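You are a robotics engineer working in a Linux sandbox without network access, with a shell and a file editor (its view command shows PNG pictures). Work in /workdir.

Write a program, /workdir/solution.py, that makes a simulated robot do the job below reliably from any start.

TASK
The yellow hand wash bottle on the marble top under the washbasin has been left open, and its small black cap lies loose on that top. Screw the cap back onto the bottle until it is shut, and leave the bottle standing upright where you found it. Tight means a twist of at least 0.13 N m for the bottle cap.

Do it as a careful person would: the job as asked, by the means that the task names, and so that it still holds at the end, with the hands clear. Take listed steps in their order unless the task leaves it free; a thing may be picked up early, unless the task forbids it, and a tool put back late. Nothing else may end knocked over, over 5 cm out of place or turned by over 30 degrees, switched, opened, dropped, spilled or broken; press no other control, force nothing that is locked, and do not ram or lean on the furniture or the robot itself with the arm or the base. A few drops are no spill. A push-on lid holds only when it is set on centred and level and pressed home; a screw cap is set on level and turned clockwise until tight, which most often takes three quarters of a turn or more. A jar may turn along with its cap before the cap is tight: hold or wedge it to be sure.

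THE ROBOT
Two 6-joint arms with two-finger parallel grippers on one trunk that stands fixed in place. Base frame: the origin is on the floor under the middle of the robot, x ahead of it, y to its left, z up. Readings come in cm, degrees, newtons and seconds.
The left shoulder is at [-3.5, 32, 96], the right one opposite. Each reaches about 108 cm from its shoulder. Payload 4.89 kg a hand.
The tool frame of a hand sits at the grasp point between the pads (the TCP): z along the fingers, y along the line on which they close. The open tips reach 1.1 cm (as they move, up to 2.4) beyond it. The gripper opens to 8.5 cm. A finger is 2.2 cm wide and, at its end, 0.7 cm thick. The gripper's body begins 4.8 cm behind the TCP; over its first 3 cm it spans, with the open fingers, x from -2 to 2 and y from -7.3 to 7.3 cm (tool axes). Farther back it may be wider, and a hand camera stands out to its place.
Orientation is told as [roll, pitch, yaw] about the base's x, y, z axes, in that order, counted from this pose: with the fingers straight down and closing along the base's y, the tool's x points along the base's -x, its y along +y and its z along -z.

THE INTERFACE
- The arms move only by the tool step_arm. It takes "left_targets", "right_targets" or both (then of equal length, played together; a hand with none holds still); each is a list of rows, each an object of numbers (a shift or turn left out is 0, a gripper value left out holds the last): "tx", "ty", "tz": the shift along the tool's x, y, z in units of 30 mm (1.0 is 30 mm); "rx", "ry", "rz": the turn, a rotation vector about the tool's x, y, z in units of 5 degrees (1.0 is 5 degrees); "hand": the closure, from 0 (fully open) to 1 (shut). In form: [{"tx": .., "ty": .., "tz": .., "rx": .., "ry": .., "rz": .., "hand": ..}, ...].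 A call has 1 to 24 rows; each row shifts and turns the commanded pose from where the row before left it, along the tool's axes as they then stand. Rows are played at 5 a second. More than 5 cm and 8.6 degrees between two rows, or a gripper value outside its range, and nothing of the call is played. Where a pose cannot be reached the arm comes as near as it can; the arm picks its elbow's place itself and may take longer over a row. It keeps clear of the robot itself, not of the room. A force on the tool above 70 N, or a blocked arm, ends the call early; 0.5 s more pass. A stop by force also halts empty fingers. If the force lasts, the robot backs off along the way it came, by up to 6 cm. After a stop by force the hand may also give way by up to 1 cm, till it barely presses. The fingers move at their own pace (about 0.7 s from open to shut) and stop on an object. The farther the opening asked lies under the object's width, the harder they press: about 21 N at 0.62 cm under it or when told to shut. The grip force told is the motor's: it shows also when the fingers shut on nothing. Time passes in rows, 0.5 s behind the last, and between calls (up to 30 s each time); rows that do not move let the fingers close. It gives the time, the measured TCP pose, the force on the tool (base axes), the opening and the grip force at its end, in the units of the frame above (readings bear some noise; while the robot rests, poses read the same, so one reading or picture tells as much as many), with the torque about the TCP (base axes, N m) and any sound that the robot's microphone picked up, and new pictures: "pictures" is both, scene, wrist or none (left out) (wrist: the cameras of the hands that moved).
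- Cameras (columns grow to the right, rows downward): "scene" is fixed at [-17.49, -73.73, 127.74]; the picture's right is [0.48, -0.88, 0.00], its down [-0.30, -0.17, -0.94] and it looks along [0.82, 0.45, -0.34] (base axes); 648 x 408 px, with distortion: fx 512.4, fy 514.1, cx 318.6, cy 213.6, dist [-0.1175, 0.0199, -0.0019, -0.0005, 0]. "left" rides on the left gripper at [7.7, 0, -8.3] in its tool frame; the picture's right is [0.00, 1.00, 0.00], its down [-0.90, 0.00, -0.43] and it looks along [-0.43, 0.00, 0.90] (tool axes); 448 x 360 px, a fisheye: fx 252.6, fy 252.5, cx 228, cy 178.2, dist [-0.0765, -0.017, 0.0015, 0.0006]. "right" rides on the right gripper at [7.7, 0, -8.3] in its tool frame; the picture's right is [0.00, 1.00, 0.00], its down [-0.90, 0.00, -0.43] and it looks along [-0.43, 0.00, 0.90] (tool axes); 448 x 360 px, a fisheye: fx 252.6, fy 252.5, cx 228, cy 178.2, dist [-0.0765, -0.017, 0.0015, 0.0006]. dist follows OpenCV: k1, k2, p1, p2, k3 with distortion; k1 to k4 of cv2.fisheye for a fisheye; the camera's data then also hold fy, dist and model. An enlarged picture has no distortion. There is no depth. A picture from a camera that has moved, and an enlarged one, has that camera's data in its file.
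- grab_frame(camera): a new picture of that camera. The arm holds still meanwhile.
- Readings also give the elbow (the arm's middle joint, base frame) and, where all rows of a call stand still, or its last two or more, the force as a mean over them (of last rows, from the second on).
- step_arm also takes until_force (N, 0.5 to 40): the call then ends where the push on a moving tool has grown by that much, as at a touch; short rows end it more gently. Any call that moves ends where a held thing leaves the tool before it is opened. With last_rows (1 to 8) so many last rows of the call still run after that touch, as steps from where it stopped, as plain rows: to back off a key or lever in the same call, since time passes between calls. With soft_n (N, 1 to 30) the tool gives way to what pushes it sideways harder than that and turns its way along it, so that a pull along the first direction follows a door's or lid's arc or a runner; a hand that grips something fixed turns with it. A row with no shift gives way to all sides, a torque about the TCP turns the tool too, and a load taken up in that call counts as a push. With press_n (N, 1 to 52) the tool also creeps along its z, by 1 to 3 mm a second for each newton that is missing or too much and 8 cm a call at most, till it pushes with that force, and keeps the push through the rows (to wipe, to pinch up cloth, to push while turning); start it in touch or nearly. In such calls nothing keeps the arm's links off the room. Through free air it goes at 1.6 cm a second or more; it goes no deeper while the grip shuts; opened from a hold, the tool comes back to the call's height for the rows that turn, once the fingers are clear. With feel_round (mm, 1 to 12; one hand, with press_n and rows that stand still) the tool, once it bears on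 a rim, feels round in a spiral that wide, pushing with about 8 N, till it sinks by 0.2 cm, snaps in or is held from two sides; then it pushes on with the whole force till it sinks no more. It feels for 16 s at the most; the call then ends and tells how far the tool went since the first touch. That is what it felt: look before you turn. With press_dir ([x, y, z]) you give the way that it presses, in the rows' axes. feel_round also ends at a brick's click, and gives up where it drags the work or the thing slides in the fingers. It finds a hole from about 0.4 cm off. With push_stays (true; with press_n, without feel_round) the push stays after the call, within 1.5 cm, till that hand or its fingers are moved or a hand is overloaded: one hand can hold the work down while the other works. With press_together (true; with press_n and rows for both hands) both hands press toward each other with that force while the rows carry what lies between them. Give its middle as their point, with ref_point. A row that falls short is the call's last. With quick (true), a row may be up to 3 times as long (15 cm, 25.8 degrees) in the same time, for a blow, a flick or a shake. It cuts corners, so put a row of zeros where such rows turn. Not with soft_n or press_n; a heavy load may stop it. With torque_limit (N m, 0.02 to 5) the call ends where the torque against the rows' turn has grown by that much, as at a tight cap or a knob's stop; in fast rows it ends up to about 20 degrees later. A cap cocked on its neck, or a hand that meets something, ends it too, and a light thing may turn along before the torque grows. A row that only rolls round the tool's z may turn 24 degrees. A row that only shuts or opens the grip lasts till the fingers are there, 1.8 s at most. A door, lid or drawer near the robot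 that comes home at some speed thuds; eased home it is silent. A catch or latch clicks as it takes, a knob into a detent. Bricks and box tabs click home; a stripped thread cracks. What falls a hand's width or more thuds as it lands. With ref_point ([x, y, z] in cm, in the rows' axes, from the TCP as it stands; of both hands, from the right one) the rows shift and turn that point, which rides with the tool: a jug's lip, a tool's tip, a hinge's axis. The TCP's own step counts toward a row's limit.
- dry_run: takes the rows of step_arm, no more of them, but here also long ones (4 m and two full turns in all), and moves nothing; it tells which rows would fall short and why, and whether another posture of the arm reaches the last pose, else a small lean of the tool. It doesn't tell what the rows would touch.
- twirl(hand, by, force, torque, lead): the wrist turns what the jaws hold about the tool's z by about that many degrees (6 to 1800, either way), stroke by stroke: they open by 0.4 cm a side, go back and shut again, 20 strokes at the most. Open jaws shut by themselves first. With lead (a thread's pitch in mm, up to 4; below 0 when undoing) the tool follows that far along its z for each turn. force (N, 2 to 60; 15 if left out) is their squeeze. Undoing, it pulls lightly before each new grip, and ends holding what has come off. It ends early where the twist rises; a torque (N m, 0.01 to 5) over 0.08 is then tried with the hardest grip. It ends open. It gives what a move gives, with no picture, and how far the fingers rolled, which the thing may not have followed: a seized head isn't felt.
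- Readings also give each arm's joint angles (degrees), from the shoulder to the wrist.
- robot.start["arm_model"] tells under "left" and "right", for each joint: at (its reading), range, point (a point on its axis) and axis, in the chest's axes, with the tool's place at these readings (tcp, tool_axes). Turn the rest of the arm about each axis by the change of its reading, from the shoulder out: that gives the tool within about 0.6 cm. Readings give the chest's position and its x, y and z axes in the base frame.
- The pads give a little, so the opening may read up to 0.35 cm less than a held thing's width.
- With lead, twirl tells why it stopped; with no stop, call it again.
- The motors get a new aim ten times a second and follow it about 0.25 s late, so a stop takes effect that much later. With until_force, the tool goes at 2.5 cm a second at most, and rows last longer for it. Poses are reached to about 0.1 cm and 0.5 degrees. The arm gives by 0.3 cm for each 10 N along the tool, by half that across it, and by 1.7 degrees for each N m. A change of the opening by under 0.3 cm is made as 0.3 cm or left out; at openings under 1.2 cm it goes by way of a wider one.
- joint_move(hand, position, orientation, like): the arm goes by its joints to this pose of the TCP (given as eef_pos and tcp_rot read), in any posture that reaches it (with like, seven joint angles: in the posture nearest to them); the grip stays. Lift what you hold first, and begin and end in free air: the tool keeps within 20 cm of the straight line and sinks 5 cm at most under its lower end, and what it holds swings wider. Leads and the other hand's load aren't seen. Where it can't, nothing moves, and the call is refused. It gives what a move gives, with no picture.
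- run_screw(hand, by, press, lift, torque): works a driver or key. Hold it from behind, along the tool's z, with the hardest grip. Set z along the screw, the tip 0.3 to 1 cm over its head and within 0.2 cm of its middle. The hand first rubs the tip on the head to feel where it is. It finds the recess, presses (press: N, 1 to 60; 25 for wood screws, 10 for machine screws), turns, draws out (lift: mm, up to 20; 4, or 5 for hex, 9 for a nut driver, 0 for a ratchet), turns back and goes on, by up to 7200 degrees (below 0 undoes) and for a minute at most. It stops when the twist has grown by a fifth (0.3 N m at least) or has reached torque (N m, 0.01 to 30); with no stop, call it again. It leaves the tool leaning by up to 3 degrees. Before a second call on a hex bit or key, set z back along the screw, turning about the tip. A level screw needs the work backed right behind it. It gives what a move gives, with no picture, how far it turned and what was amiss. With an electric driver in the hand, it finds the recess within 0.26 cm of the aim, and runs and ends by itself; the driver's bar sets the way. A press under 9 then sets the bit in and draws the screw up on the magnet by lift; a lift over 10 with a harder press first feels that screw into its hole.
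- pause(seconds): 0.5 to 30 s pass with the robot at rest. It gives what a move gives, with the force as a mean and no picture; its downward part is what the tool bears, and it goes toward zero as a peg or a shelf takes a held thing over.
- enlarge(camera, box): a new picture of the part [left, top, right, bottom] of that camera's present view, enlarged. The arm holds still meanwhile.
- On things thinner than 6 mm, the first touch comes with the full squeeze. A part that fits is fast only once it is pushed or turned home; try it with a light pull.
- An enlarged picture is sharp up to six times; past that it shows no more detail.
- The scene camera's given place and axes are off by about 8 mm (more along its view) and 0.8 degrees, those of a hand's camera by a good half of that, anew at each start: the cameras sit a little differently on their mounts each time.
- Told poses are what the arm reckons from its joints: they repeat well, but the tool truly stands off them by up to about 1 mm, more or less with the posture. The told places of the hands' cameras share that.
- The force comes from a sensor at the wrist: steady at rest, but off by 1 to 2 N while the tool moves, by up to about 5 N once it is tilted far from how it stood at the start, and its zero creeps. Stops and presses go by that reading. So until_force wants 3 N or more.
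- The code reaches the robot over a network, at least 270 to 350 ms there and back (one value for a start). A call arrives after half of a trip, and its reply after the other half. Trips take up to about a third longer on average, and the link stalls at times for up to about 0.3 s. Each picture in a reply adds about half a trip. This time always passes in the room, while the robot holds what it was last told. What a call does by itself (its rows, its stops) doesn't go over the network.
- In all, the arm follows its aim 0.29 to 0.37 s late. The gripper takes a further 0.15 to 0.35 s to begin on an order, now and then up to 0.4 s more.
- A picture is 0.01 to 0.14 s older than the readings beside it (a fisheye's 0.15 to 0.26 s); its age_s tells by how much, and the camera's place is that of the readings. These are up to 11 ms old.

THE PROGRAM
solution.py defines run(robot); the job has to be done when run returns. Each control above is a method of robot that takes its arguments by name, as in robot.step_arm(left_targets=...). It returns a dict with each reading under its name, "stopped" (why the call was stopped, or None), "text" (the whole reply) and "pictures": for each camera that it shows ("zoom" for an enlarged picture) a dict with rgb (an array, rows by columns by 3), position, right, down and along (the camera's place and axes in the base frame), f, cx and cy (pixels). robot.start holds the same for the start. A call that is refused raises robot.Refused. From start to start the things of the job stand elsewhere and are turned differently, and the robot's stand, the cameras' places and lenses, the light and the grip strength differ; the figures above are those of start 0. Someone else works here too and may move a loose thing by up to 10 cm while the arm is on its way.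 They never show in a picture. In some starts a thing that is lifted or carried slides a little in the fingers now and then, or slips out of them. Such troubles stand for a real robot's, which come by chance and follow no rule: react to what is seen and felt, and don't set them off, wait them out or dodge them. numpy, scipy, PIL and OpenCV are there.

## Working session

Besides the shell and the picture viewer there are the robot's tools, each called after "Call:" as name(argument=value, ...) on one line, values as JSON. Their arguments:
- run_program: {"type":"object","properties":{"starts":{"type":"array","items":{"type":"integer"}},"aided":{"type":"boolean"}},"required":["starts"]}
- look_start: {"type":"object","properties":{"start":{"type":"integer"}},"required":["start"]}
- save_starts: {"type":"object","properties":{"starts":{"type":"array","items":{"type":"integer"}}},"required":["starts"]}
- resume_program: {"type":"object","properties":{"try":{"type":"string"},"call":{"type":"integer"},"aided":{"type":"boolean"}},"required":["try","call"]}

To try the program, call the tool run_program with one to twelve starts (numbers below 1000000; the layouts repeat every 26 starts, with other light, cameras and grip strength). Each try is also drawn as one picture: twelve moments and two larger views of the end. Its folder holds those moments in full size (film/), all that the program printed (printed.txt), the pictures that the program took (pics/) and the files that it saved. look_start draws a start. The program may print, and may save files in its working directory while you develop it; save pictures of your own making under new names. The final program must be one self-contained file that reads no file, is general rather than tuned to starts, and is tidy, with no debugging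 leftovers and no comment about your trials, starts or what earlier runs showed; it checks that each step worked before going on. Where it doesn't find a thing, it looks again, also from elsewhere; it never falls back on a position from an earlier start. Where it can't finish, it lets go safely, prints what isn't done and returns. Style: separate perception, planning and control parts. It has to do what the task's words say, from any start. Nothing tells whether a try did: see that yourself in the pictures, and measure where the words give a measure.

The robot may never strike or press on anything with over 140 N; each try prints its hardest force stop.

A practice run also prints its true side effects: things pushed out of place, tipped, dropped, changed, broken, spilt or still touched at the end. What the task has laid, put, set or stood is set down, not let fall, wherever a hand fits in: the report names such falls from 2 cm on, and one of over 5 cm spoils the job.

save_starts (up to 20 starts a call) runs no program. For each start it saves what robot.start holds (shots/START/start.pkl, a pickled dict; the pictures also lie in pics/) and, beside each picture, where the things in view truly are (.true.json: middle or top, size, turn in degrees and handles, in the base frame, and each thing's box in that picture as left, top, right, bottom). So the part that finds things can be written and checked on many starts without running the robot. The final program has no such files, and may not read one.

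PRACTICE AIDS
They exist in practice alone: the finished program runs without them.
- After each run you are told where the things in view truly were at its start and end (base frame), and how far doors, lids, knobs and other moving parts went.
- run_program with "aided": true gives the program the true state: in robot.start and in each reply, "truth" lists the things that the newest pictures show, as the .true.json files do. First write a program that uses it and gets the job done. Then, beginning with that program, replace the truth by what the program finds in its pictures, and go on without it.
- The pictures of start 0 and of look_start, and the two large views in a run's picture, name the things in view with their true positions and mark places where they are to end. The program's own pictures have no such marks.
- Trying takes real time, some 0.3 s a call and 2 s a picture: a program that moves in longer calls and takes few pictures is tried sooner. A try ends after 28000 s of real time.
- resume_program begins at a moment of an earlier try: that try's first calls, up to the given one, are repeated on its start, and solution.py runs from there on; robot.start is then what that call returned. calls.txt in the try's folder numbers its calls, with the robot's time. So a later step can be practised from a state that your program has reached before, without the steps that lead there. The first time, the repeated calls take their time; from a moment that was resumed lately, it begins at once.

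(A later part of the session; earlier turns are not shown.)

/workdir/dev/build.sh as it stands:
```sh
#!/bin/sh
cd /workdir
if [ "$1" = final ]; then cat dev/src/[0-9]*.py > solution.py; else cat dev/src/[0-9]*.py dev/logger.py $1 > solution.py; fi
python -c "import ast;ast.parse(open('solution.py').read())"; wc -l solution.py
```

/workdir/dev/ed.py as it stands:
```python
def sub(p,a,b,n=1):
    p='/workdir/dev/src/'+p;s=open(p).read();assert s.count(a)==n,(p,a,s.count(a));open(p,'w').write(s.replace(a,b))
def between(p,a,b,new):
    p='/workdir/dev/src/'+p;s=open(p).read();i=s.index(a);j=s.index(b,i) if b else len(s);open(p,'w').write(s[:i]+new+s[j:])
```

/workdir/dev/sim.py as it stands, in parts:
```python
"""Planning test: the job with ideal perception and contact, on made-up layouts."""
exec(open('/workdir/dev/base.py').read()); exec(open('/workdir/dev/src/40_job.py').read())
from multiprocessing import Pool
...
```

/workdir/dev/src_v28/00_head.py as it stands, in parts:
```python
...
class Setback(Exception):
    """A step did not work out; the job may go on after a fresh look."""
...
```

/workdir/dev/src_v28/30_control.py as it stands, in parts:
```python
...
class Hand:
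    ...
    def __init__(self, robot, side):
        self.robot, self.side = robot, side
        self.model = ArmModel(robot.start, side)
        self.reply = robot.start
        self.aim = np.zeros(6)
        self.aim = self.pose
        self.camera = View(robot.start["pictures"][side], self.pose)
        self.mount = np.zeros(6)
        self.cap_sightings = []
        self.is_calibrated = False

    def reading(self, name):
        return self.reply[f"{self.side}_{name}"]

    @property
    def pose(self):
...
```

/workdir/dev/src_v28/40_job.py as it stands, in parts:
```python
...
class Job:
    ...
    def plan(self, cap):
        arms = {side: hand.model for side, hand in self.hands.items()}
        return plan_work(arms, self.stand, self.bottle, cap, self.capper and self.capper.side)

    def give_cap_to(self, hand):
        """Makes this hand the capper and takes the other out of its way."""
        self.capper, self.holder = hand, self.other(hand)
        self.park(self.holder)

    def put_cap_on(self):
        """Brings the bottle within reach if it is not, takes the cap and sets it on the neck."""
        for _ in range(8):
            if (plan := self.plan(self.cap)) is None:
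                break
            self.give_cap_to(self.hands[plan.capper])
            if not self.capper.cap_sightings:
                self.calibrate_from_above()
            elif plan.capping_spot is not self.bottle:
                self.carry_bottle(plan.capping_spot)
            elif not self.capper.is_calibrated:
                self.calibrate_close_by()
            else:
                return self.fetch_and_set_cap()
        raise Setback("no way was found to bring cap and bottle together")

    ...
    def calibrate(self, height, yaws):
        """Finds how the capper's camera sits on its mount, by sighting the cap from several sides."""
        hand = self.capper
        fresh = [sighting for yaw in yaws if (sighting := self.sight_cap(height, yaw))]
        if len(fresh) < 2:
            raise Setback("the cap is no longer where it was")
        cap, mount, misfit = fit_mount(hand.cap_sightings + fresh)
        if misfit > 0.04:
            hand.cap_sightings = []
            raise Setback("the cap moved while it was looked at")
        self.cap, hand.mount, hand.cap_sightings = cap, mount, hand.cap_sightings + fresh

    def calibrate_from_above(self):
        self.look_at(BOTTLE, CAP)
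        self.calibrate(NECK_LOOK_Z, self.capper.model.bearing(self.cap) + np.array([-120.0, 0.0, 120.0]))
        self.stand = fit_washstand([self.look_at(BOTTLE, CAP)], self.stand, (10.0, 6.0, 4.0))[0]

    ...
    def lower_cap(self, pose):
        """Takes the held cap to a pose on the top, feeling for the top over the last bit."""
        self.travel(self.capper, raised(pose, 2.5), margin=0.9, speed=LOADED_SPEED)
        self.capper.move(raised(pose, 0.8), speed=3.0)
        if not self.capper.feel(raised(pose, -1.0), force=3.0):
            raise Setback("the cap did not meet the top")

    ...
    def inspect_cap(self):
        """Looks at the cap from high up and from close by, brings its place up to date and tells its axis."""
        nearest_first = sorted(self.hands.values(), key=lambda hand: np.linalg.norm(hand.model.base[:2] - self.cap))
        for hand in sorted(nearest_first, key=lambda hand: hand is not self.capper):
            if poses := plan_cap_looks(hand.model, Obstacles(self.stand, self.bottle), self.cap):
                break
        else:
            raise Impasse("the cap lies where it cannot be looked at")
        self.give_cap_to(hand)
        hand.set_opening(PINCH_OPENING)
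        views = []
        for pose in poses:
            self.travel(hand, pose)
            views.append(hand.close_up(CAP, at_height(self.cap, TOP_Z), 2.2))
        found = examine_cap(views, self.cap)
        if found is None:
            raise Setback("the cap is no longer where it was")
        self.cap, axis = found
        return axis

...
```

```bash
cd /workdir; python - <<'EOF'
exec(open('/workdir/dev/ed.py').read())
sub('30_control.py','''        self.mount = np.zeros(6)
        self.cap_sightings = []
        self.is_calibrated = False

''','''        self.mount = np.zeros(6)
        self.restart_calibration()

    def restart_calibration(self):
        """Drops the sightings of the cap, which tell how the camera sits only while the cap lies still."""
        self.cap_sightings, self.is_calibrated = [], False

''')
sub('40_job.py','''            hand.cap_sightings = []
            raise Setback("the cap moved''','''            hand.restart_calibration()
            raise Setback("the cap moved''')
sub('40_job.py','''        """Takes the held cap to a pose on the top, feeling for the top over the last bit."""
''','''        """Takes the held cap to a pose on the top, feeling for the top over the last bit."""
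        for hand in self.hands.values():
            hand.restart_calibration()
''')
sub('40_job.py','''            if (plan := self.plan(self.cap)) is None:
                break
            self.give_cap_to(self.hands[plan.capper])
            if not self.capper.cap_sightings:
                self.calibrate_from_above()
            elif plan.capping_spot''','''            plan = self.plan(self.cap)
            self.give_cap_to(self.hands_for_cap()[0] if plan is None else self.hands[plan.capper])
            if not self.capper.cap_sightings:
                self.calibrate_from_above()
            elif plan is None:
                break
            elif plan.capping_spot''')
sub('40_job.py','''        nearest_first = sorted(self.hands.values(), key=lambda hand: np.linalg.norm(hand.model.base[:2] - self.cap))
        for hand in sorted(nearest_first, key=lambda hand: hand is not self.capper):
''','''        for hand in self.hands_for_cap():
''')
sub('40_job.py','''    def give_cap_to(self, hand):''','''    def hands_for_cap(self):
        """Both hands: first the capper or, while there is none, the one whose shoulder is nearer to the cap."""
        return sorted(self.hands.values(),
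                      key=lambda hand: (hand is not self.capper, np.linalg.norm(hand.model.base[:2] - self.cap)))

    def give_cap_to(self, hand):''')
EOF
sh dev/build.sh; timeout 570 python dev/sim.py 200 240 "MOVED=True" | grep -v '^ok' | grep -v "gap (0.[34], 'shift_cap.*together.', 'The bottle is shut" | cut -c1-420
```

```text
1867 solution.py
hm  203 yaw 0 c [65. 25.] b [ -6.8 -20. ] cap [-18.5 -13.5] left gap (0.3, 'travel<set_cap_on<fetch_and_set_cap') share 0.88 off 0.0 n 61 t 8 ['Setback: the fingers cannot get at the cap.', 'The bottle is shut and stands at its place.']
hm  206 yaw 0 c [55. 20.] b [ -2.3 -19.7] cap [-16.7 -15.5] left gap (0.4, 'shift_cap<_shift<right_cap') share 0.83 off 1.2 n 89 t 13 ['Setback: the fingers cannot get at the cap.', 'The bottle is shut and stands at its place.']
BAD 208 yaw -45 c [45.  5.] b [  5.1 -20. ] cap [ -8.7 -17.5] right gap (1.2, 'travel<inspect_cap<right_cap') share 0.88 off 0.0 n 14 t 3 ['Setback: no way was found to bring cap and bottle together.', 'Setback: the cap lies where it cannot be brought to the bottle.', 'Not done: the cap is not on the bottle.']
BAD 212 yaw -45 c [50. -5.] b [ 15.9 -19.5] cap [-17.  -22.3] right gap (0.4, 'shift_cap<_shift<right_cap') share 0.15 off 0.0 n 60 t 53 ['Setback: no way was found to bring cap and bottle together.', 'Setback: the bottle is no longer where it was.', 'Setback: the cap is no longer where it was.', 'Not done: the cap is not on the bottle.']
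hm  224 yaw -45 c [60.  0.] b [  6.7 -20.8] cap [-13.8 -14.5] right gap (0.2, 'shift_cap<_shift<right_cap') share 0.88 off 0.2 n 108 t 11 ['Setback: no way was found to bring cap and bottle together.', 'The bottle is shut and stands at its place.']
BAD 239 yaw -45 c [ 45. -10.] b [  9.2 -18.8] cap [ -8.3 -17.7] right gap (3.8, 'travel<sight_cap<calibrate') share 0.88 off 0.0 n 14 t 2 ['Setback: no way was found to bring cap and bottle together.', 'Setback: the cap lies where it cannot be brought to the bottle.', 'Not done: the cap is not on the bottle.']
```

```bash
cd /workdir; cat dev/toss.py | head -60
```

```text
# ---- development only: put the cap down badly once, so as to practise the righting
_set = Job.set_cap_on
def _toss(job):
    if getattr(job, 'tossed', 0) >= TOSSES: return _set(job)
    job.tossed = getattr(job, 'tossed', 0) + 1
    h = job.capper; rng = np.random.default_rng(int(abs(job.robot.start['pictures']['left']['rgb'].astype(int).sum())) + job.tossed)
    ob = Obstacles(job.stand, job.bottle); here = h.aim[:2].copy()
    h.feel(raised(h.aim, -2.5)); h.back_off(PINCH_OPENING, 3.0); job.cap = here
    axis = UP
    for turn in range(rng.choice(TURNS)):
        for _ in range(40):
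            spot = cap_spots(job.stand, job.bottle, here)[0] + rng.uniform(-7, 7, 2) * SPREAD
            if not job.stand.has_room(spot, 2.0, 1.6) or np.linalg.norm(spot - job.bottle) < 5: continue
            if move := plan_cap_move(h.model, ob, job.cap, -axis, spot): break
        print('TOSS to', job.stand.to_own(spot).round(1))
        job.shift_cap(*move[:2]); job.cap = spot
        if DATA:
            try: job.search(CAP)
            except Setback as e: print('SEARCH', e)
            job.park(job.holder); job.cap = spot
        a = job.inspect_cap(); axis = a if a @ move[2] < 0 else -a
        if abs(move[2][2]) > 0.7: break
    if DATA: job.sight_cap(CAP_LOOK_Z, job.cap_yaws()[1]); raise RuntimeError('done')
    raise Setback('tossed')
Job.set_cap_on = _toss
TOSSES, TURNS, SPREAD, DATA = 1, [1, 2], 0.7, False
```

```bash
cd /workdir; sh dev/build.sh dev/toss.py
```

```text
1894 solution.py
```

Call:
run_program(starts=[131,162,141], aided=true)

```text
start 131: the program ran to its end; ended at 519 s after 232 calls; force stops 0; side effects: none; picture: runs/029_start131/film.png
truly, at the start (base frame, cm): hand wash bottle middle [76.3, 4.5, 85.0], turned 117.0 degrees; bottle cap middle [60.0, 5.0, 77.3], turned 0.0 degrees; soap pump middle [83.8, -57.0, 91.9], slid to -0.0 (shut 0.0, open 1.3); basin plug middle [71.0, -53.0, 78.1], turned 0.0 degrees; bar of soap middle [58.0, -57.0, 79.0], turned -90.0 degrees; soap dish middle [58.0, -57.0, 77.8], turned -90.0 degrees
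truly, at the end (base frame, cm): hand wash bottle middle [76.4, 4.3, 85.0], turned 114.0 degrees; bar of soap middle [58.0, -57.0, 79.0], turned -90.0 degrees; soap dish middle [58.0, -57.0, 77.8], turned -90.0 degrees; basin plug middle [71.0, -53.0, 78.1], turned 0.0 degrees
truly, parts that move: soap pump slides from 0 (shut) to 13 (open) mm: -0 at the start, -0 to -0 on the way, -0 at the end; vanity drawer slides from 0 (shut) to 300 (open) mm: 0 at the start, 0 to 0 on the way, 0 at the end; tap lever turns from 0 (shut) to 48 (open) degrees: 0 at the start, 0 to 0 on the way, 0 at the end
      TRUTH 1 3.0 tle [76.3, 4.5, 85.0] 117.0 0
      TRUTH 1 3.0 cap [60.0, 5.0, 77.3] 0.0 0
  2 plan_work left [  1.5 -19.4] [  1.5 -19.4]
  17 fit_mount cap [60.02  5.04] mount [ 0.11 -0.    0.26  0.    0.07  0.  ] 0.004
  33 fit_mount cap [60.01  5.04] mount [ 0.06 -0.08  0.21 -0.3   0.2   0.48] 0.011
  47 measure_bottle [76.343  4.516] [76.3  4.5]
  59 measure_held_cap [0.01 0.   2.72] z -15.29
TOSS to [-18.9 -18.9]
      INHAND 67 142.5 cap [ 0.37 -0.03  2.44  9.  ] ['travel', 'lower_cap']
      TRUTH 70 148.3 cap [56.6, 5.8, 77.8] 68.0 90
  71 shift_cap lean 45.0 45.0 yaw -1.0
  77 examine_cap (array([56.651,  5.868]), array([-0.94 ,  0.342,  0.   ])) true [56.6  5.8 77.8 90. ]
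Setback: tossed.
  81 glance ['bottle'] [76.479  4.482] [56.651  5.868]
  87 examine_cap (array([56.626,  5.846]), array([-0.94 ,  0.342,  0.   ])) true [56.6  5.8 77.8 90. ]
      INHAND 91 189.2 cap [-0.14 -0.01  2.27  9.2 ] ['shift_cap', 'g']
      INHAND 92 193.1 cap [-0.12  0.01  2.24 17.8 ] ['travel', 'lower_cap']
  96 shift_cap lean 45.0 45.0 yaw -17.0
  102 examine_cap (array([59.351,  5.485]), array([-0., -0., -1.])) true [ 59.4   5.4  77.4 178. ]
      INHAND 105 224.1 cap [-0.26 -0.01  2.53 17.9 ] ['shift_cap', 'g']
      INHAND 106 226.1 cap [-0.27 -0.01  2.53 17.7 ] ['shift_cap', 'g']
      INHAND 107 229.6 cap [-0.46  0.03  2.46  8.4 ] ['travel', 'lower_cap']
      TRUTH 110 235.2 cap [59.8, 5.4, 77.8] -127.0 90
  111 shift_cap lean 45.0 45.0 yaw 0.0
  117 examine_cap (array([59.801,  5.477]), array([-0.766,  0.643,  0.   ])) true [59.8  5.4 77.8 90. ]
      INHAND 122 264.5 cap [0.39 0.02 2.49 0.4 ] ['travel', 'lower_cap']
      TRUTH 125 269.9 cap [59.3, 5.4, 77.3] -47.0 0
  126 shift_cap lean 45.0 45.0 yaw 3.0
  132 examine_cap (array([59.346,  5.387]), array([0., 0., 1.])) true [59.3  5.4 77.3  0. ]
  145 fit_mount cap [59.34  5.4 ] mount [0.1  0.07 0.25 0.12 0.12 0.08] 0.017
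  161 fit_mount cap [59.34  5.39] mount [ 0.08 -0.18  0.18 -0.42  0.19  0.16] 0.019
  175 measure_bottle [76.327  4.529] [76.3  4.5]
  187 measure_held_cap [0.18 0.01 2.61] z -15.24
  193 measure_held_cap [ 0.16 -0.01  2.57] z 1.14
  201 measure_held_cap [ 0.17 -0.02  2.57] z -0.82
      STOP 216 the twist at the wrist rose to the torque asked for
  222 final_twist 0.23 turned 337 grips 37.3 37.1
The bottle is shut and stands at its place.
calls 233 time 519.1

start 162: the program ran to its end; ended at 498 s after 256 calls; force stops 0; side effects: none; picture: runs/029_start162/film.png
truly, at the start (base frame, cm): hand wash bottle middle [45.8, -52.7, 85.0], turned -120.0 degrees; tap lever middle [80.1, -48.5, 107.1], turned to 0.0 degrees (shut 0.0, open 48.0); temperature knob middle [80.8, -49.2, 112.2], turned to 0.0 degrees (shut -45.0, open 45.0); bottle cap middle [38.9, -45.9, 77.3], turned -45.0 degrees
truly, at the end (base frame, cm): hand wash bottle middle [45.4, -52.8, 85.0], turned -124.0 degrees; bottle cap middle [45.4, -52.8, 93.0], turned -72.0 degrees; tap lever middle [80.1, -48.5, 107.1], turned to 0.0 degrees (shut 0.0, open 48.0); temperature knob middle [80.8, -49.2, 112.2], turned to 0.0 degrees (shut -45.0, open 45.0)
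truly, parts that move: tap lever turns from 0 (shut) to 48 (open) degrees: 0 at the start, 0 to 0 on the way, 0 at the end; temperature knob turns from -45 (shut) to 45 (open) degrees: 0 at the start, 0 to 0 on the way, 0 at the end; vanity drawer slides from 0 (shut) to 300 (open) mm: 0 at the start, 0 to 0 on the way, 0 at the end
      TRUTH 1 3.0 tle [45.8, -52.7, 85.0] -120.0 0
      TRUTH 1 3.0 cap [38.9, -45.9, 77.3] -45.0 0
  2 plan_work right [ -5.4 -18.9] [ -5.4 -18.9]
  17 fit_mount cap [ 38.89 -45.87] mount [ 0.34  0.13 -0.78 -0.1   0.18  0.01] 0.005
  32 fit_mount cap [ 38.87 -45.87] mount [ 0.51 -0.02 -0.84 -0.36 -0.1  -0.1 ] 0.014
  44 measure_bottle [ 45.737 -52.59 ] [ 45.8 -52.7]
  56 measure_held_cap [-0.08  0.02  2.62] z -15.34
TOSS to [-14.4 -18.6]
      INHAND 65 130.2 cap [-0.61 -0.03  2.27  7.5 ] ['travel', 'lower_cap']
      TRUTH 69 136.9 cap [39.9, -45.7, 77.8] 45.0 90
  70 shift_cap lean 60.0 15.0 yaw 61.0
  76 examine_cap (array([ 39.828, -45.68 ]), array([-0.643,  0.766,  0.   ])) true [ 39.9 -45.7  77.8  90. ]
Setback: tossed.
  86 examine_cap (array([ 39.891, -45.643]), array([-0.643,  0.766,  0.   ])) true [ 39.9 -45.7  77.8  90. ]
      INHAND 91 182.3 cap [ 0.69 -0.03  1.78  1.6 ] ['travel', 'lower_cap']
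      TRUTH 94 187.6 cap [38.6, -45.2, 77.3] -57.0 0
  95 shift_cap lean 15.0 60.0 yaw -69.0
  101 examine_cap (array([ 38.579, -45.078]), array([0., 0., 1.])) true [ 38.6 -45.2  77.3   0. ]
  114 fit_mount cap [ 38.61 -45.1 ] mount [ 0.35  0.14 -0.76 -0.06  0.15  0.  ] 0.006
  129 fit_mount cap [ 38.61 -45.1 ] mount [ 0.46 -0.03 -0.84 -0.43 -0.01  0.04] 0.014
  141 measure_bottle [ 45.743 -52.582] [ 45.8 -52.7]
  153 measure_held_cap [-0.18  0.01  2.57] z -15.28
  158 measure_held_cap [-0.16  0.01  2.55] z 1.07
  164 measure_held_cap [-0.17  0.01  2.59] z -0.07
  177 measure_held_cap [-0.15  0.03  2.59] z -0.08
  190 measure_held_cap [-0.14  0.02  2.56] z -0.88
      TRUTH 191 354.9 tle [45.6, -52.6, 85.0] -120.0 0
      TRUTH 191 354.9 cap [45.6, -52.6, 93.3] -73.0 0
      INHAND 201 375.7 tle [ 0.09  0.   10.01  0.  ] ['haul', 'tighten']
      STOP 224 the twist at the wrist rose to the torque asked for
  230 final_twist 0.24 turned 344 grips 20.3 19.8
The bottle is shut and stands at its place.
calls 257 time 498.1

start 141: the program ran to its end; ended at 511 s after 234 calls; force stops 0; side effects: none; picture: runs/029_start141/film.png
truly, at the start (base frame, cm): hand wash bottle middle [68.0, 5.6, 85.0], turned -127.0 degrees; tap lever middle [91.0, 32.3, 107.1], turned to 0.0 degrees (shut 0.0, open 48.0); temperature knob middle [92.0, 32.3, 112.2], turned to 0.0 degrees (shut -45.0, open 45.0); bottle cap middle [60.0, 5.0, 77.3], turned 0.0 degrees
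truly, at the end (base frame, cm): hand wash bottle middle [68.0, 5.8, 85.0], turned -128.0 degrees; bar of soap middle [58.0, -57.0, 79.0], turned -90.0 degrees; soap dish middle [58.0, -57.0, 77.8], turned -90.0 degrees; basin plug middle [71.0, -53.0, 78.1], turned 0.0 degrees
truly, parts that move: tap lever turns from 0 (shut) to 48 (open) degrees: 0 at the start, 0 to 0 on the way, 0 at the end; temperature knob turns from -45 (shut) to 45 (open) degrees: 0 at the start, 0 to 0 on the way, 0 at the end; vanity drawer slides from 0 (shut) to 300 (open) mm: 0 at the start, 0 to 0 on the way, 0 at the end
-0.09] 0.009
  43 measure_bottle [67.959  5.536] [68.   5.6]
  55 measure_held_cap [ 0.01 -0.04  2.63] z -15.31
TOSS to [-18.  -21.1]
      INHAND 63 128.8 cap [0.22 0.01 2.75 8.7 ] ['travel', 'lower_cap']
      TRUTH 66 134.1 cap [57.1, 3.4, 77.8] 36.0 90
  67 shift_cap lean 45.0 45.0 yaw -17.0
  73 examine_cap (array([57.071,  3.356]), array([-0.643,  0.766,  0.   ])) true [57.1  3.4 77.8 90. ]
TOSS to [-18.5 -19. ]
      INHAND 78 163.9 cap [-0.43 -0.03  2.59 17.9 ] ['travel', 'lower_cap']
      TRUTH 81 169.3 cap [56.7, 5.3, 77.3] 87.0 180
  82 shift_cap lean 45.0 45.0 yaw -19.0
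  88 examine_cap (array([56.779,  5.245]), array([-0., -0., -1.])) true [ 56.7   5.3  77.3 180. ]
Setback: tossed.
  98 examine_cap (array([56.734,  5.211]), array([-0., -0., -1.])) true [ 56.7   5.3  77.3 180. ]
      INHAND 102 213.8 cap [ 0.09  0.01  2.06 17.9 ] ['shift_cap', 'g']
      INHAND 103 217.8 cap [ 0.12 -0.01  2.15  9.1 ] ['travel', 'lower_cap']
      TRUTH 106 223.7 cap [59.0, 5.1, 77.8] 22.0 90
  107 shift_cap lean 30.0 60.0 yaw 1.0
      SAID 108 left hand out of reach, approached as far as the arm can: row 1 (row 1: joint 3 at its end (1 is at the shoulder); short by 1.6 cm and 0.0 degrees)
      SAID 109 left hand out of reach, approached as far as the arm can: row 1 (row 1: joint 3 at its end (1 is at the shoulder); short by 0.7 cm and 5.0 degrees)
Setback: the left hand did not arrive (it fell short).
  112 glance ['bottle'] [67.991  5.348] [59.207  5.385]
  118 examine_cap (array([58.956,  5.084]), array([-0.342,  0.94 ,  0.   ])) true [59.   5.1 77.8 90. ]
      INHAND 123 263.7 cap [-0.21  0.04  1.81  3.  ] ['travel', 'lower_cap']
      TRUTH 126 269.5 cap [59.1, 4.7, 77.3] -61.0 0
  127 shift_cap lean 0.0 60.0 yaw 2.0
  134 examine_cap (array([59.04 ,  4.551]), array([0., 0., 1.])) true [59.1  4.7 77.3  0. ]
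  147 fit_mount cap [59.04  4.57] mount [ 0.16  0.25 -0.3  -0.18  0.1   0.01] 0.008
  162 fit_mount cap [59.04  4.57] mount [ 0.14  0.36 -0.31  0.05  0.16  0.01] 0.013
  174 measure_bottle [67.979  5.529] [68.   5.6]
  186 measure_held_cap [ 0.05 -0.04  2.66] z -15.30
  191 measure_held_cap [ 0.09 -0.08  2.63] z 1.08
  203 measure_held_cap [ 0.08 -0.07  2.64] z -0.90
      TRUTH 219 478.0 tle [68.0, 5.7, 85.0] -128.0 0
      TRUTH 219 478.0 cap [68.0, 5.7, 93.0] -25.0 0
      STOP 219 the twist at the wrist rose to the torque asked for
  225 final_twist 0.22 turned 344 grips 26.4 26.4
The bottle is shut and stands at its place.
calls 235 time 511.1
```

```bash
cd /workdir; ls; ls dev dev/src; wc -l dev/src/*; cat dev/build.sh
```

```text
dev
pics
runs
shots
solution.py
start0
dev:
a.png
b.png
ba.py
base.py
build.sh
c.png
cal4.pkl
calls.py
cam.py
capshots.pkl
checks.pkl
collect.py
d.png
dbg.py
e1.py
e2.py
e3.py
e4.py
e5.py
e6.py
e7.py
e8.py
e9.py
ed.py
fine_data.py
fitroom.py
gl_data.py
lib0.py
logger.py
looks.pkl
lookshots.pkl
mont.py
o.txt
pics.py
prof.py
q.py
q2.py
roomdef.py
seat_data.py
sheet.py
sheet2.py
sim.py
src
src_v21
src_v28
tcap.py
tfine.py
tglance.py
tmove.py
toss.py
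tossdata.py
tplan.py
tstand.py
undo.py
unwrap.py
v1.py
wire.py
wire2.py

dev/src:
00_head.py
10_see.py
11_see.py
20_plan.py
21_plan.py
30_control.py
40_job.py
  181 dev/src/00_head.py
  217 dev/src/10_see.py
  252 dev/src/11_see.py
  165 dev/src/20_plan.py
  324 dev/src/21_plan.py
  140 dev/src/30_control.py
  521 dev/src/40_job.py
 1800 total
#!/bin/sh
cd /workdir
if [ "$1" = final ]; then cat dev/src/[0-9]*.py > solution.py; else cat dev/src/[0-9]*.py dev/logger.py $1 > solution.py; fi
python -c "import ast;ast.parse(open('solution.py').read())"; wc -l solution.py
```

```bash
cd /workdir; cat dev/src/00_head* dev/src/10_see* 
```

```text
"""Screw the loose black cap back onto the yellow hand wash bottle.

One hand (the capper) picks the cap up and screws it on from above, the other (the holder)
grips the bottle's body against the twist. Where the bottle stands too close to the wall or
too far away for that, it is carried along the marble top and put back afterwards.

Units are cm, degrees, N and N m. A pose is [x, y, z, lean_x, lean_y, yaw] in the base frame:
the fingers point down, are turned by yaw and are then tilted by the rotation vector lean.
"""
import copy
from dataclasses import dataclass

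import cv2
import numpy as np
from scipy import ndimage
from scipy.optimize import least_squares
from scipy.signal import fftconvolve
from scipy.spatial.transform import Rotation

# ======================================================================================
# Sizes of things
# ======================================================================================

CAP_RADIUS = 1.205
CAP_HEIGHT = 1.43
CAP_DROP = 0.83           # how far the cap sinks over the neck before its thread bears
THREAD_PITCH = 0.3
BOTTLE_RADIUS = 2.4
LIQUID_RADIUS = 2.3       # inside the clear wall
BOTTLE_HEIGHT = 16.8
BODY_HEIGHT = 12.7        # of the straight part below the shoulder

# The washstand, in its own frame: origin under the middle of the basin, x towards the wall.
TOP_Z = 76.6
TOP_LOW = np.array([-21.0, -23.9])
TOP_HIGH = np.array([19.3, 22.8])
BASIN_RADIUS = 17.6
RIM_Z = 91.0
DRAIN_Z = 79.2
NECK_TOP_Z = TOP_Z + BOTTLE_HEIGHT
FIXTURES = {
    "cabinet": ([-22, -24, 0], [20, 23, TOP_Z]),
    "wall": ([19.3, -200, 0], [40, 200, 250]),
    "ledge": ([17, -200, 122], [40, 200, 128]),
    "mirror": ([9.5, -26, 127.5], [40, 26, 200]),
    "spout": ([1.5, -3, 104], [40, 1, 114]),
    "tap lever": ([12, -4, 104], [40, 11, 115]),
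    "towel rail": ([9, -73, 50], [40, -38, 82]),
    "side cabinet": ([-50, -140, 0], [40, -70, 103]),
    "plant": ([-8, 32, 0], [40, 90, 135]),
}

# The robot.
ROBOT_BEAM = ([-12, -53, 60], [15, 53, 81])
FULL_OPENING = 8.5
FINGER_WIDTH = 2.2
CAP_BELOW_TCP = 2.6       # its foot, when the cap is held as it should be
FINGERS_DOWN = np.diag([-1.0, 1.0, -1.0])
UP = np.array([0.0, 0.0, 1.0])


class Setback(Exception):
    """A step did not work out; the job may go on after a fresh look."""


class Impasse(Setback):
    """A step did not work out, and trying it again would not help."""


# ======================================================================================
# Geometry
# ======================================================================================

def unit(v):
    return v / np.linalg.norm(v, axis=-1, keepdims=True)


def heading_vector(degrees):
    angle = np.radians(degrees)
    return np.stack([np.cos(angle), np.sin(angle)], axis=-1)


def heading_of(v):
    return np.degrees(np.arctan2(v[..., 1], v[..., 0]))


def wrap(degrees):
    return (degrees + 180.0) % 360.0 - 180.0


def at_height(xy, z):
    xy = np.asarray(xy, float)
    return np.concatenate([xy[..., :2], np.broadcast_to(z, xy.shape[:-1])[..., None]], axis=-1)


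def make_pose(point, yaw, lean=0.0, towards=None, ahead=0.0):
    """The pose that has `point` on the tool's axis, `ahead` of the TCP, leaning `towards` a heading."""
    dx, dy = heading_vector(yaw if towards is None else towards)
    return advanced(np.array([*point, lean * dy, -lean * dx, yaw], float), -ahead)


def tool_axes(poses):
    poses = np.asarray(poses, float)
    lean = Rotation.from_rotvec(at_height(poses[..., 3:5], 0.0), degrees=True)
    yaw = Rotation.from_rotvec(poses[..., 5:6] * UP, degrees=True)
    return (lean * yaw).as_matrix() @ FINGERS_DOWN


def pose_from_axes(point, axes, near_yaw):
    swing = np.cross(-UP, axes[:, 2])
    sine = np.linalg.norm(swing)
    lean = swing * np.degrees(np.arctan2(sine, -axes[2, 2])) / max(sine, 1e-9)
    level = Rotation.from_rotvec(-lean, degrees=True).as_matrix() @ axes
    return np.array([*point, *lean[:2], near_yaw + wrap(heading_of(-level[:, 0]) - near_yaw)])


def shifted(pose, shift=(0.0, 0.0, 0.0), turn=0.0):
    return pose + np.array([*shift, 0.0, 0.0, turn])


def raised(pose, by):
    return shifted(pose, (0.0, 0.0, by))


def advanced(pose, by):
    return shifted(pose, tool_axes(pose)[:, 2] * by)


def subdivide(waypoints, step, turn):
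    """Poses along the waypoints, at most `step` and `turn` apart, the first and last included."""
    poses = [np.asarray(waypoints[0], float)]
    for goal in waypoints[1:]:
        change = goal - poses[-1]
        angle = np.linalg.norm(change[3:5]) + abs(change[5])
        count = int(np.ceil(max(np.linalg.norm(change[:3]) / step, angle / turn, 1e-9)))
        poses.extend(np.linspace(poses[-1], goal, count + 1)[1:])
    return np.array(poses)


def tip_reach(opening):
    """How far the finger tips stand out beyond the TCP."""
    return 2.42 - 1.3 * (opening / FULL_OPENING) ** 2.7


def cap_extent(cosine):
    """How far the cap reaches from its middle in a direction with this cosine to its axis."""
    return CAP_HEIGHT / 2 * np.abs(cosine) + CAP_RADIUS * np.sqrt(np.maximum(1.0 - np.square(cosine), 0.0))


def resting_middle(xy, rise):
    """The middle of the cap on the top, where `rise` is the upward part of its axis."""
    return at_height(xy, TOP_Z + cap_extent(rise))


@dataclass
class Washstand:
    """Where the washstand is in the base frame."""
    centre: np.ndarray
    yaw: float

    def _turn(self):
        c, s = heading_vector(self.yaw)
        return np.array([[c, s], [-s, c]])

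    def to_base(self, points):
        points = np.array(points, float)
        points[..., :2] = points[..., :2] @ self._turn() + self.centre
        return points

    def to_own(self, points):
        points = np.array(points, float)
        points[..., :2] = (points[..., :2] - self.centre) @ self._turn().T
        return points

    def has_room(self, xy, from_edge, from_basin):
        """Whether points lie on the free part of the marble top."""
        own = self.to_own(xy)[..., :2]
        inside = np.all((own > TOP_LOW + from_edge) & (own < TOP_HIGH - from_edge), axis=-1)
        return inside & (np.linalg.norm(own, axis=-1) > BASIN_RADIUS + from_basin)


# ======================================================================================
# Perception
# ======================================================================================

class View:
    """A picture, the camera that took it and, for a hand's camera, the tool's pose at the time."""

    def __init__(self, picture, pose=np.zeros(6)):
        self.tcp, self.tool = pose[:3], tool_axes(pose)
        self.told_position = np.array(picture["position"], float)
        self.told_axes = np.column_stack([picture[name] for name in ("right", "down", "along")])
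        self.position, self.axes = self.told_position, self.told_axes
        self.focal = np.array([picture["f"], picture.get("fy", picture["f"])])
        self.centre = np.array([picture["cx"], picture["cy"]])
        self.fisheye = picture.get("model") == "fisheye"
        self.distortion = picture.get("dist")
        self.colour = np.log(cv2.GaussianBlur(picture["rgb"].astype(np.float32), (0, 0), 0.8) + 8.0)
        self.masked = np.zeros(self.colour.shape[:2], np.uint8)

    def mounted(self, mount):
        """The same view from a camera that is shifted and turned on its mount (tool axes)."""
        view = copy.copy(self)
        view.position = self.told_position + self.tool @ mount[:3]
        view.axes = Rotation.from_rotvec(self.tool @ mount[3:], degrees=True).as_matrix() @ self.told_axes
        return view

    def carried_to(self, pose):
        """The camera as it will stand with the tool at another pose, to foresee what it will take in."""
        view = copy.copy(self)
        motion = tool_axes(pose) @ self.tool.T
        view.position, view.axes = pose[:3] + motion @ (self.position - self.tcp), motion @ self.axes
        view.masked = np.zeros_like(self.masked)
        return view

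    def project(self, points):
        """Pixels of points in the base frame; NaN outside the lens's field."""
        local = (points - self.position) @ self.axes
        side = np.maximum(np.linalg.norm(local[..., :2], axis=-1, keepdims=True), 1e-9)
        angle = np.arctan2(side, local[..., 2:])
        angle[angle > (1.35 if self.fisheye else 1.0)] = np.nan
        if self.fisheye:
            plane = local[..., :2] / side * angle * np.polyval([*self.distortion[::-1], 1.0], angle ** 2)
        else:
            plane = local[..., :2] / side * np.tan(angle)
            if self.distortion is not None:
                k1, k2, p1, p2, k3 = self.distortion
                square = np.sum(plane ** 2, axis=-1, keepdims=True)
                plane = plane * (np.polyval([k3, k2, k1, 1.0], square) + 2 * (plane @ [p2, p1])[..., None]) \
                    + square * [p2, p1]
        return plane * self.focal + self.centre

    def mask_spheres(self, spheres):
        """Rules out the pixels that the robot's own parts may cover."""
        distances = np.linalg.norm(spheres[:, :3] - self.position, axis=1)
        for pixel, radius, distance in zip(self.project(spheres[:, :3]), spheres[:, 3] + 0.5, distances):
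            if np.isfinite(pixel).all() and distance > 1.5 * radius:
                size = self.focal[0] * np.arcsin(radius / distance)
                cv2.circle(self.masked, tuple(map(int, pixel)), int(1.1 * size), 1, -1)

    def colours_at(self, pixels):
        """Logarithms of red, green and blue at the pixels; NaN where the picture does not tell."""
        where = np.nan_to_num(pixels[..., ::-1], nan=-9.0).reshape(-1, 2).T
        values = np.stack([ndimage.map_coordinates(self.colour[..., band], where, order=1, cval=np.nan)
                           for band in range(3)], axis=-1)
        values[ndimage.map_coordinates(self.masked, where, order=0) > 0] = np.nan
        return values.reshape(*pixels.shape[:-1], 3)

    def colours_of(self, points, stand=None):
        """The colours seen towards points in the base frame; NaN also where the basin hides them."""
        values = self.colours_at(self.project(points))
        if stand is not None:
            values[behind_basin(stand, self.position, points)] = np.nan
        return values


def behind_post(eye, points, xy, radius, top):
    """Whether an upright cylinder that ends at the height `top` stands between the eye and the points."""
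    sight = eye - points
    below_top = np.clip((top - points[..., 2]) / np.maximum(sight[..., 2], 1e-6), 0.0, 1.0)
    offset, flat = xy - points[..., :2], sight[..., :2]
    nearest = np.clip(np.sum(offset * flat, axis=-1) / np.maximum(np.sum(flat ** 2, axis=-1), 1e-9), 0.0, below_top)
    return (np.linalg.norm(offset - nearest[..., None] * flat, axis=-1) < radius) & (below_top > 0)


def behind_basin(stand, eye, points):
    return behind_post(eye, points, stand.centre, BASIN_RADIUS + 0.2, RIM_Z)


def brightness(colours):
    return colours.mean(axis=-1)


def darkness(colours):
    return -brightness(colours)


def blueness(colours):
    return colours[..., 2]


def goldness(colours):
    return colours[..., 1] - colours[..., 2]


def known_mean(values, axis=-1, least=0.0):
    """The mean of the values that are known, or NaN where less than a share of them is."""
    known = np.isfinite(values)
    mean = np.where(known, values, 0.0).sum(axis=axis) / np.maximum(known.sum(axis=axis), 1)
    return np.where(known.mean(axis=axis) > least, mean, np.nan)


def ring(radius, count):
    return radius * heading_vector(np.arange(count) * 360.0 / count)


def grid_of(low, high, step):
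    return np.moveaxis(np.mgrid[low[0]:high[0]:step, low[1]:high[1]:step], 0, -1)


def find_edges(view, points, outward, reach, feature, least):
    """Looks across a predicted outline for where the feature falls most steeply on the way out.

    Returns the edge's pixels, its normals in the picture and which of the points have an edge.
    """
    pixels = view.project(points)
    tangent = unit(view.project(points + 0.01 * outward[1]) - pixels)
    normals = tangent[:, ::-1] * [1.0, -1.0]
    normals *= np.sign(np.sum(normals * (view.project(points + 0.01 * outward[0]) - pixels), axis=1))[:, None]
    steps = np.arange(-reach - 1.0, reach + 1.01, 0.5)
    profiles = feature(view.colours_at(pixels[:, None] + steps[:, None] * normals[:, None]))
    fall = np.nan_to_num(profiles[:, :-2] - profiles[:, 2:])
    peak = fall[:, 1:-1].argmax(axis=1) + 1
    before, at, after = (fall[np.arange(len(peak)), peak + shift] for shift in (-1, 0, 1))
    offsets = steps[peak + 1] + 0.25 * (after - before) / np.maximum(2 * at - before - after, 1e-9)
    found = (at > least) & (at >= np.maximum(before, after)) & np.isfinite(profiles).all(axis=1)
    return pixels + offsets[:, None] * normals, normals, found


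# ---------------------------------------- washstand

def washstand_outline(stand):
    """Points on the basin's rim and on the top's three free edges, with outward and along directions."""
    around = ring(1.0, 90)
    points, outward = [at_height(around * BASIN_RADIUS, RIM_Z)], [around]
    (front, right), (back, left) = TOP_LOW, TOP_HIGH
    for start, end, normal in (([front, right], [front, left], [-1, 0]), ([front, right], [back, right], [0, -1]),
                               ([front, left], [back, left], [0, 1])):
        points.append(at_height(np.linspace(start, end, 32)[1:-1], TOP_Z))
        outward.append(np.tile(normal, (30, 1)))
    points = np.vstack(points)
    outward = at_height(stand.to_base(np.vstack(outward)) - stand.centre, 0.0)
    return stand.to_base(points), np.array([outward, np.cross(UP, outward)])


def basin_evidence(view, grid, step):
    """For each place of the grid, how much the view shows a round rim and a gold drain there."""
    along_x, along_y = np.gradient(brightness(view.colours_of(at_height(grid, RIM_Z))), step)
    slope = np.nan_to_num(along_x + 1j * along_y)
    kernel = grid_of([-BASIN_RADIUS - 2] * 2, [BASIN_RADIUS + 2] * 2, step)
    kernel = (kernel - kernel.mean(axis=(0, 1))) @ [1, 1j] + 1e-9
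    on_rim = np.exp(-0.5 * ((np.abs(kernel) - BASIN_RADIUS) / 0.6) ** 2)
    rim = fftconvolve(slope ** 2 / (np.abs(slope) ** 2 + 0.02 ** 2),
                      on_rim / on_rim.sum() * (np.abs(kernel) / kernel) ** 2, mode="same").real
    gold = goldness(view.colours_of(at_height(grid, DRAIN_Z)))
    spot = ndimage.gaussian_filter(np.nan_to_num(gold), 1.0 / step)
    surround = ring(5.0 / step, 12).round().astype(int)
    surround = np.max([np.roll(spot, shift, axis=(0, 1)) for shift in surround], axis=0)
    return rim + np.clip(spot - surround, 0.0, 0.3)


def top_evidence(views, stand):
    """How much brighter the top is than what lies beyond its edges, if it stands like this."""
    points, (outward, _) = washstand_outline(stand)
    on_top = points[:, 2] == TOP_Z
    inside, outside = points[on_top] - outward[on_top], points[on_top] + outward[on_top]
    contrasts = [blueness(view.colours_of(inside, stand) - view.colours_of(outside, stand)) for view in views]
    return np.nansum(np.clip(contrasts, -0.3, 0.3))


def fit_washstand(views, stand, reaches):
    """Fits the washstand to the edges in the views; also tells how many points bear it out."""
    def misfits(guess, edges):
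        points = washstand_outline(Washstand(guess[:2], guess[2]))[0]
        return np.concatenate([np.sum((view.project(points[found]) - pixels[found]) * normals[found], axis=1)
                               for view, (pixels, normals, found) in zip(views, edges)])

    support = 0
    for reach in reaches:
        points, directions = washstand_outline(stand)
        edges = [find_edges(view, points, directions, reach, blueness, 0.02) for view in views]
        for view, (_, _, found) in zip(views, edges):
            found &= ~behind_basin(stand, view.position, points)
        if sum(found.sum() for _, _, found in edges) < 20:
            return stand, 0
        start, leeway = np.array([*stand.centre, stand.yaw]), np.array([1.5, 1.5, 3.0])
        fit = least_squares(lambda guess: np.nan_to_num(misfits(guess, edges), nan=99.0), start,
                            bounds=(start - leeway, start + leeway), loss="cauchy", f_scale=reach / 3)
        stand, support = Washstand(fit.x[:2], fit.x[2]), np.count_nonzero(np.abs(fit.fun) < reach / 2)
    return stand, support


def find_washstand(views):
    """The washstand before the robot, or None."""
    step = 0.5
    grid = grid_of([0.0, -120.0], [140.0, 120.0], step)
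    evidence = sum(basin_evidence(view, grid, step) for view in views)
    peaks = np.argwhere(evidence == ndimage.maximum_filter(evidence, 25))
    candidates = []
    for peak in sorted(map(tuple, peaks), key=lambda peak: -evidence[peak])[:3]:
        stands = [Washstand(grid[peak], yaw) for yaw in heading_of(grid[peak]) + np.arange(-80.0, 80.0, 2.0)]
        stand = max(stands, key=lambda stand: top_evidence(views, stand))
        stand, support = fit_washstand(views, stand, (12.0, 8.0, 6.0))
        candidates.append((evidence[peak] + support / 200 + top_evidence(views, stand) / 40, stand))
    merit, stand = max(candidates, key=lambda candidate: candidate[0])
    return stand if merit > 2.2 else None
```

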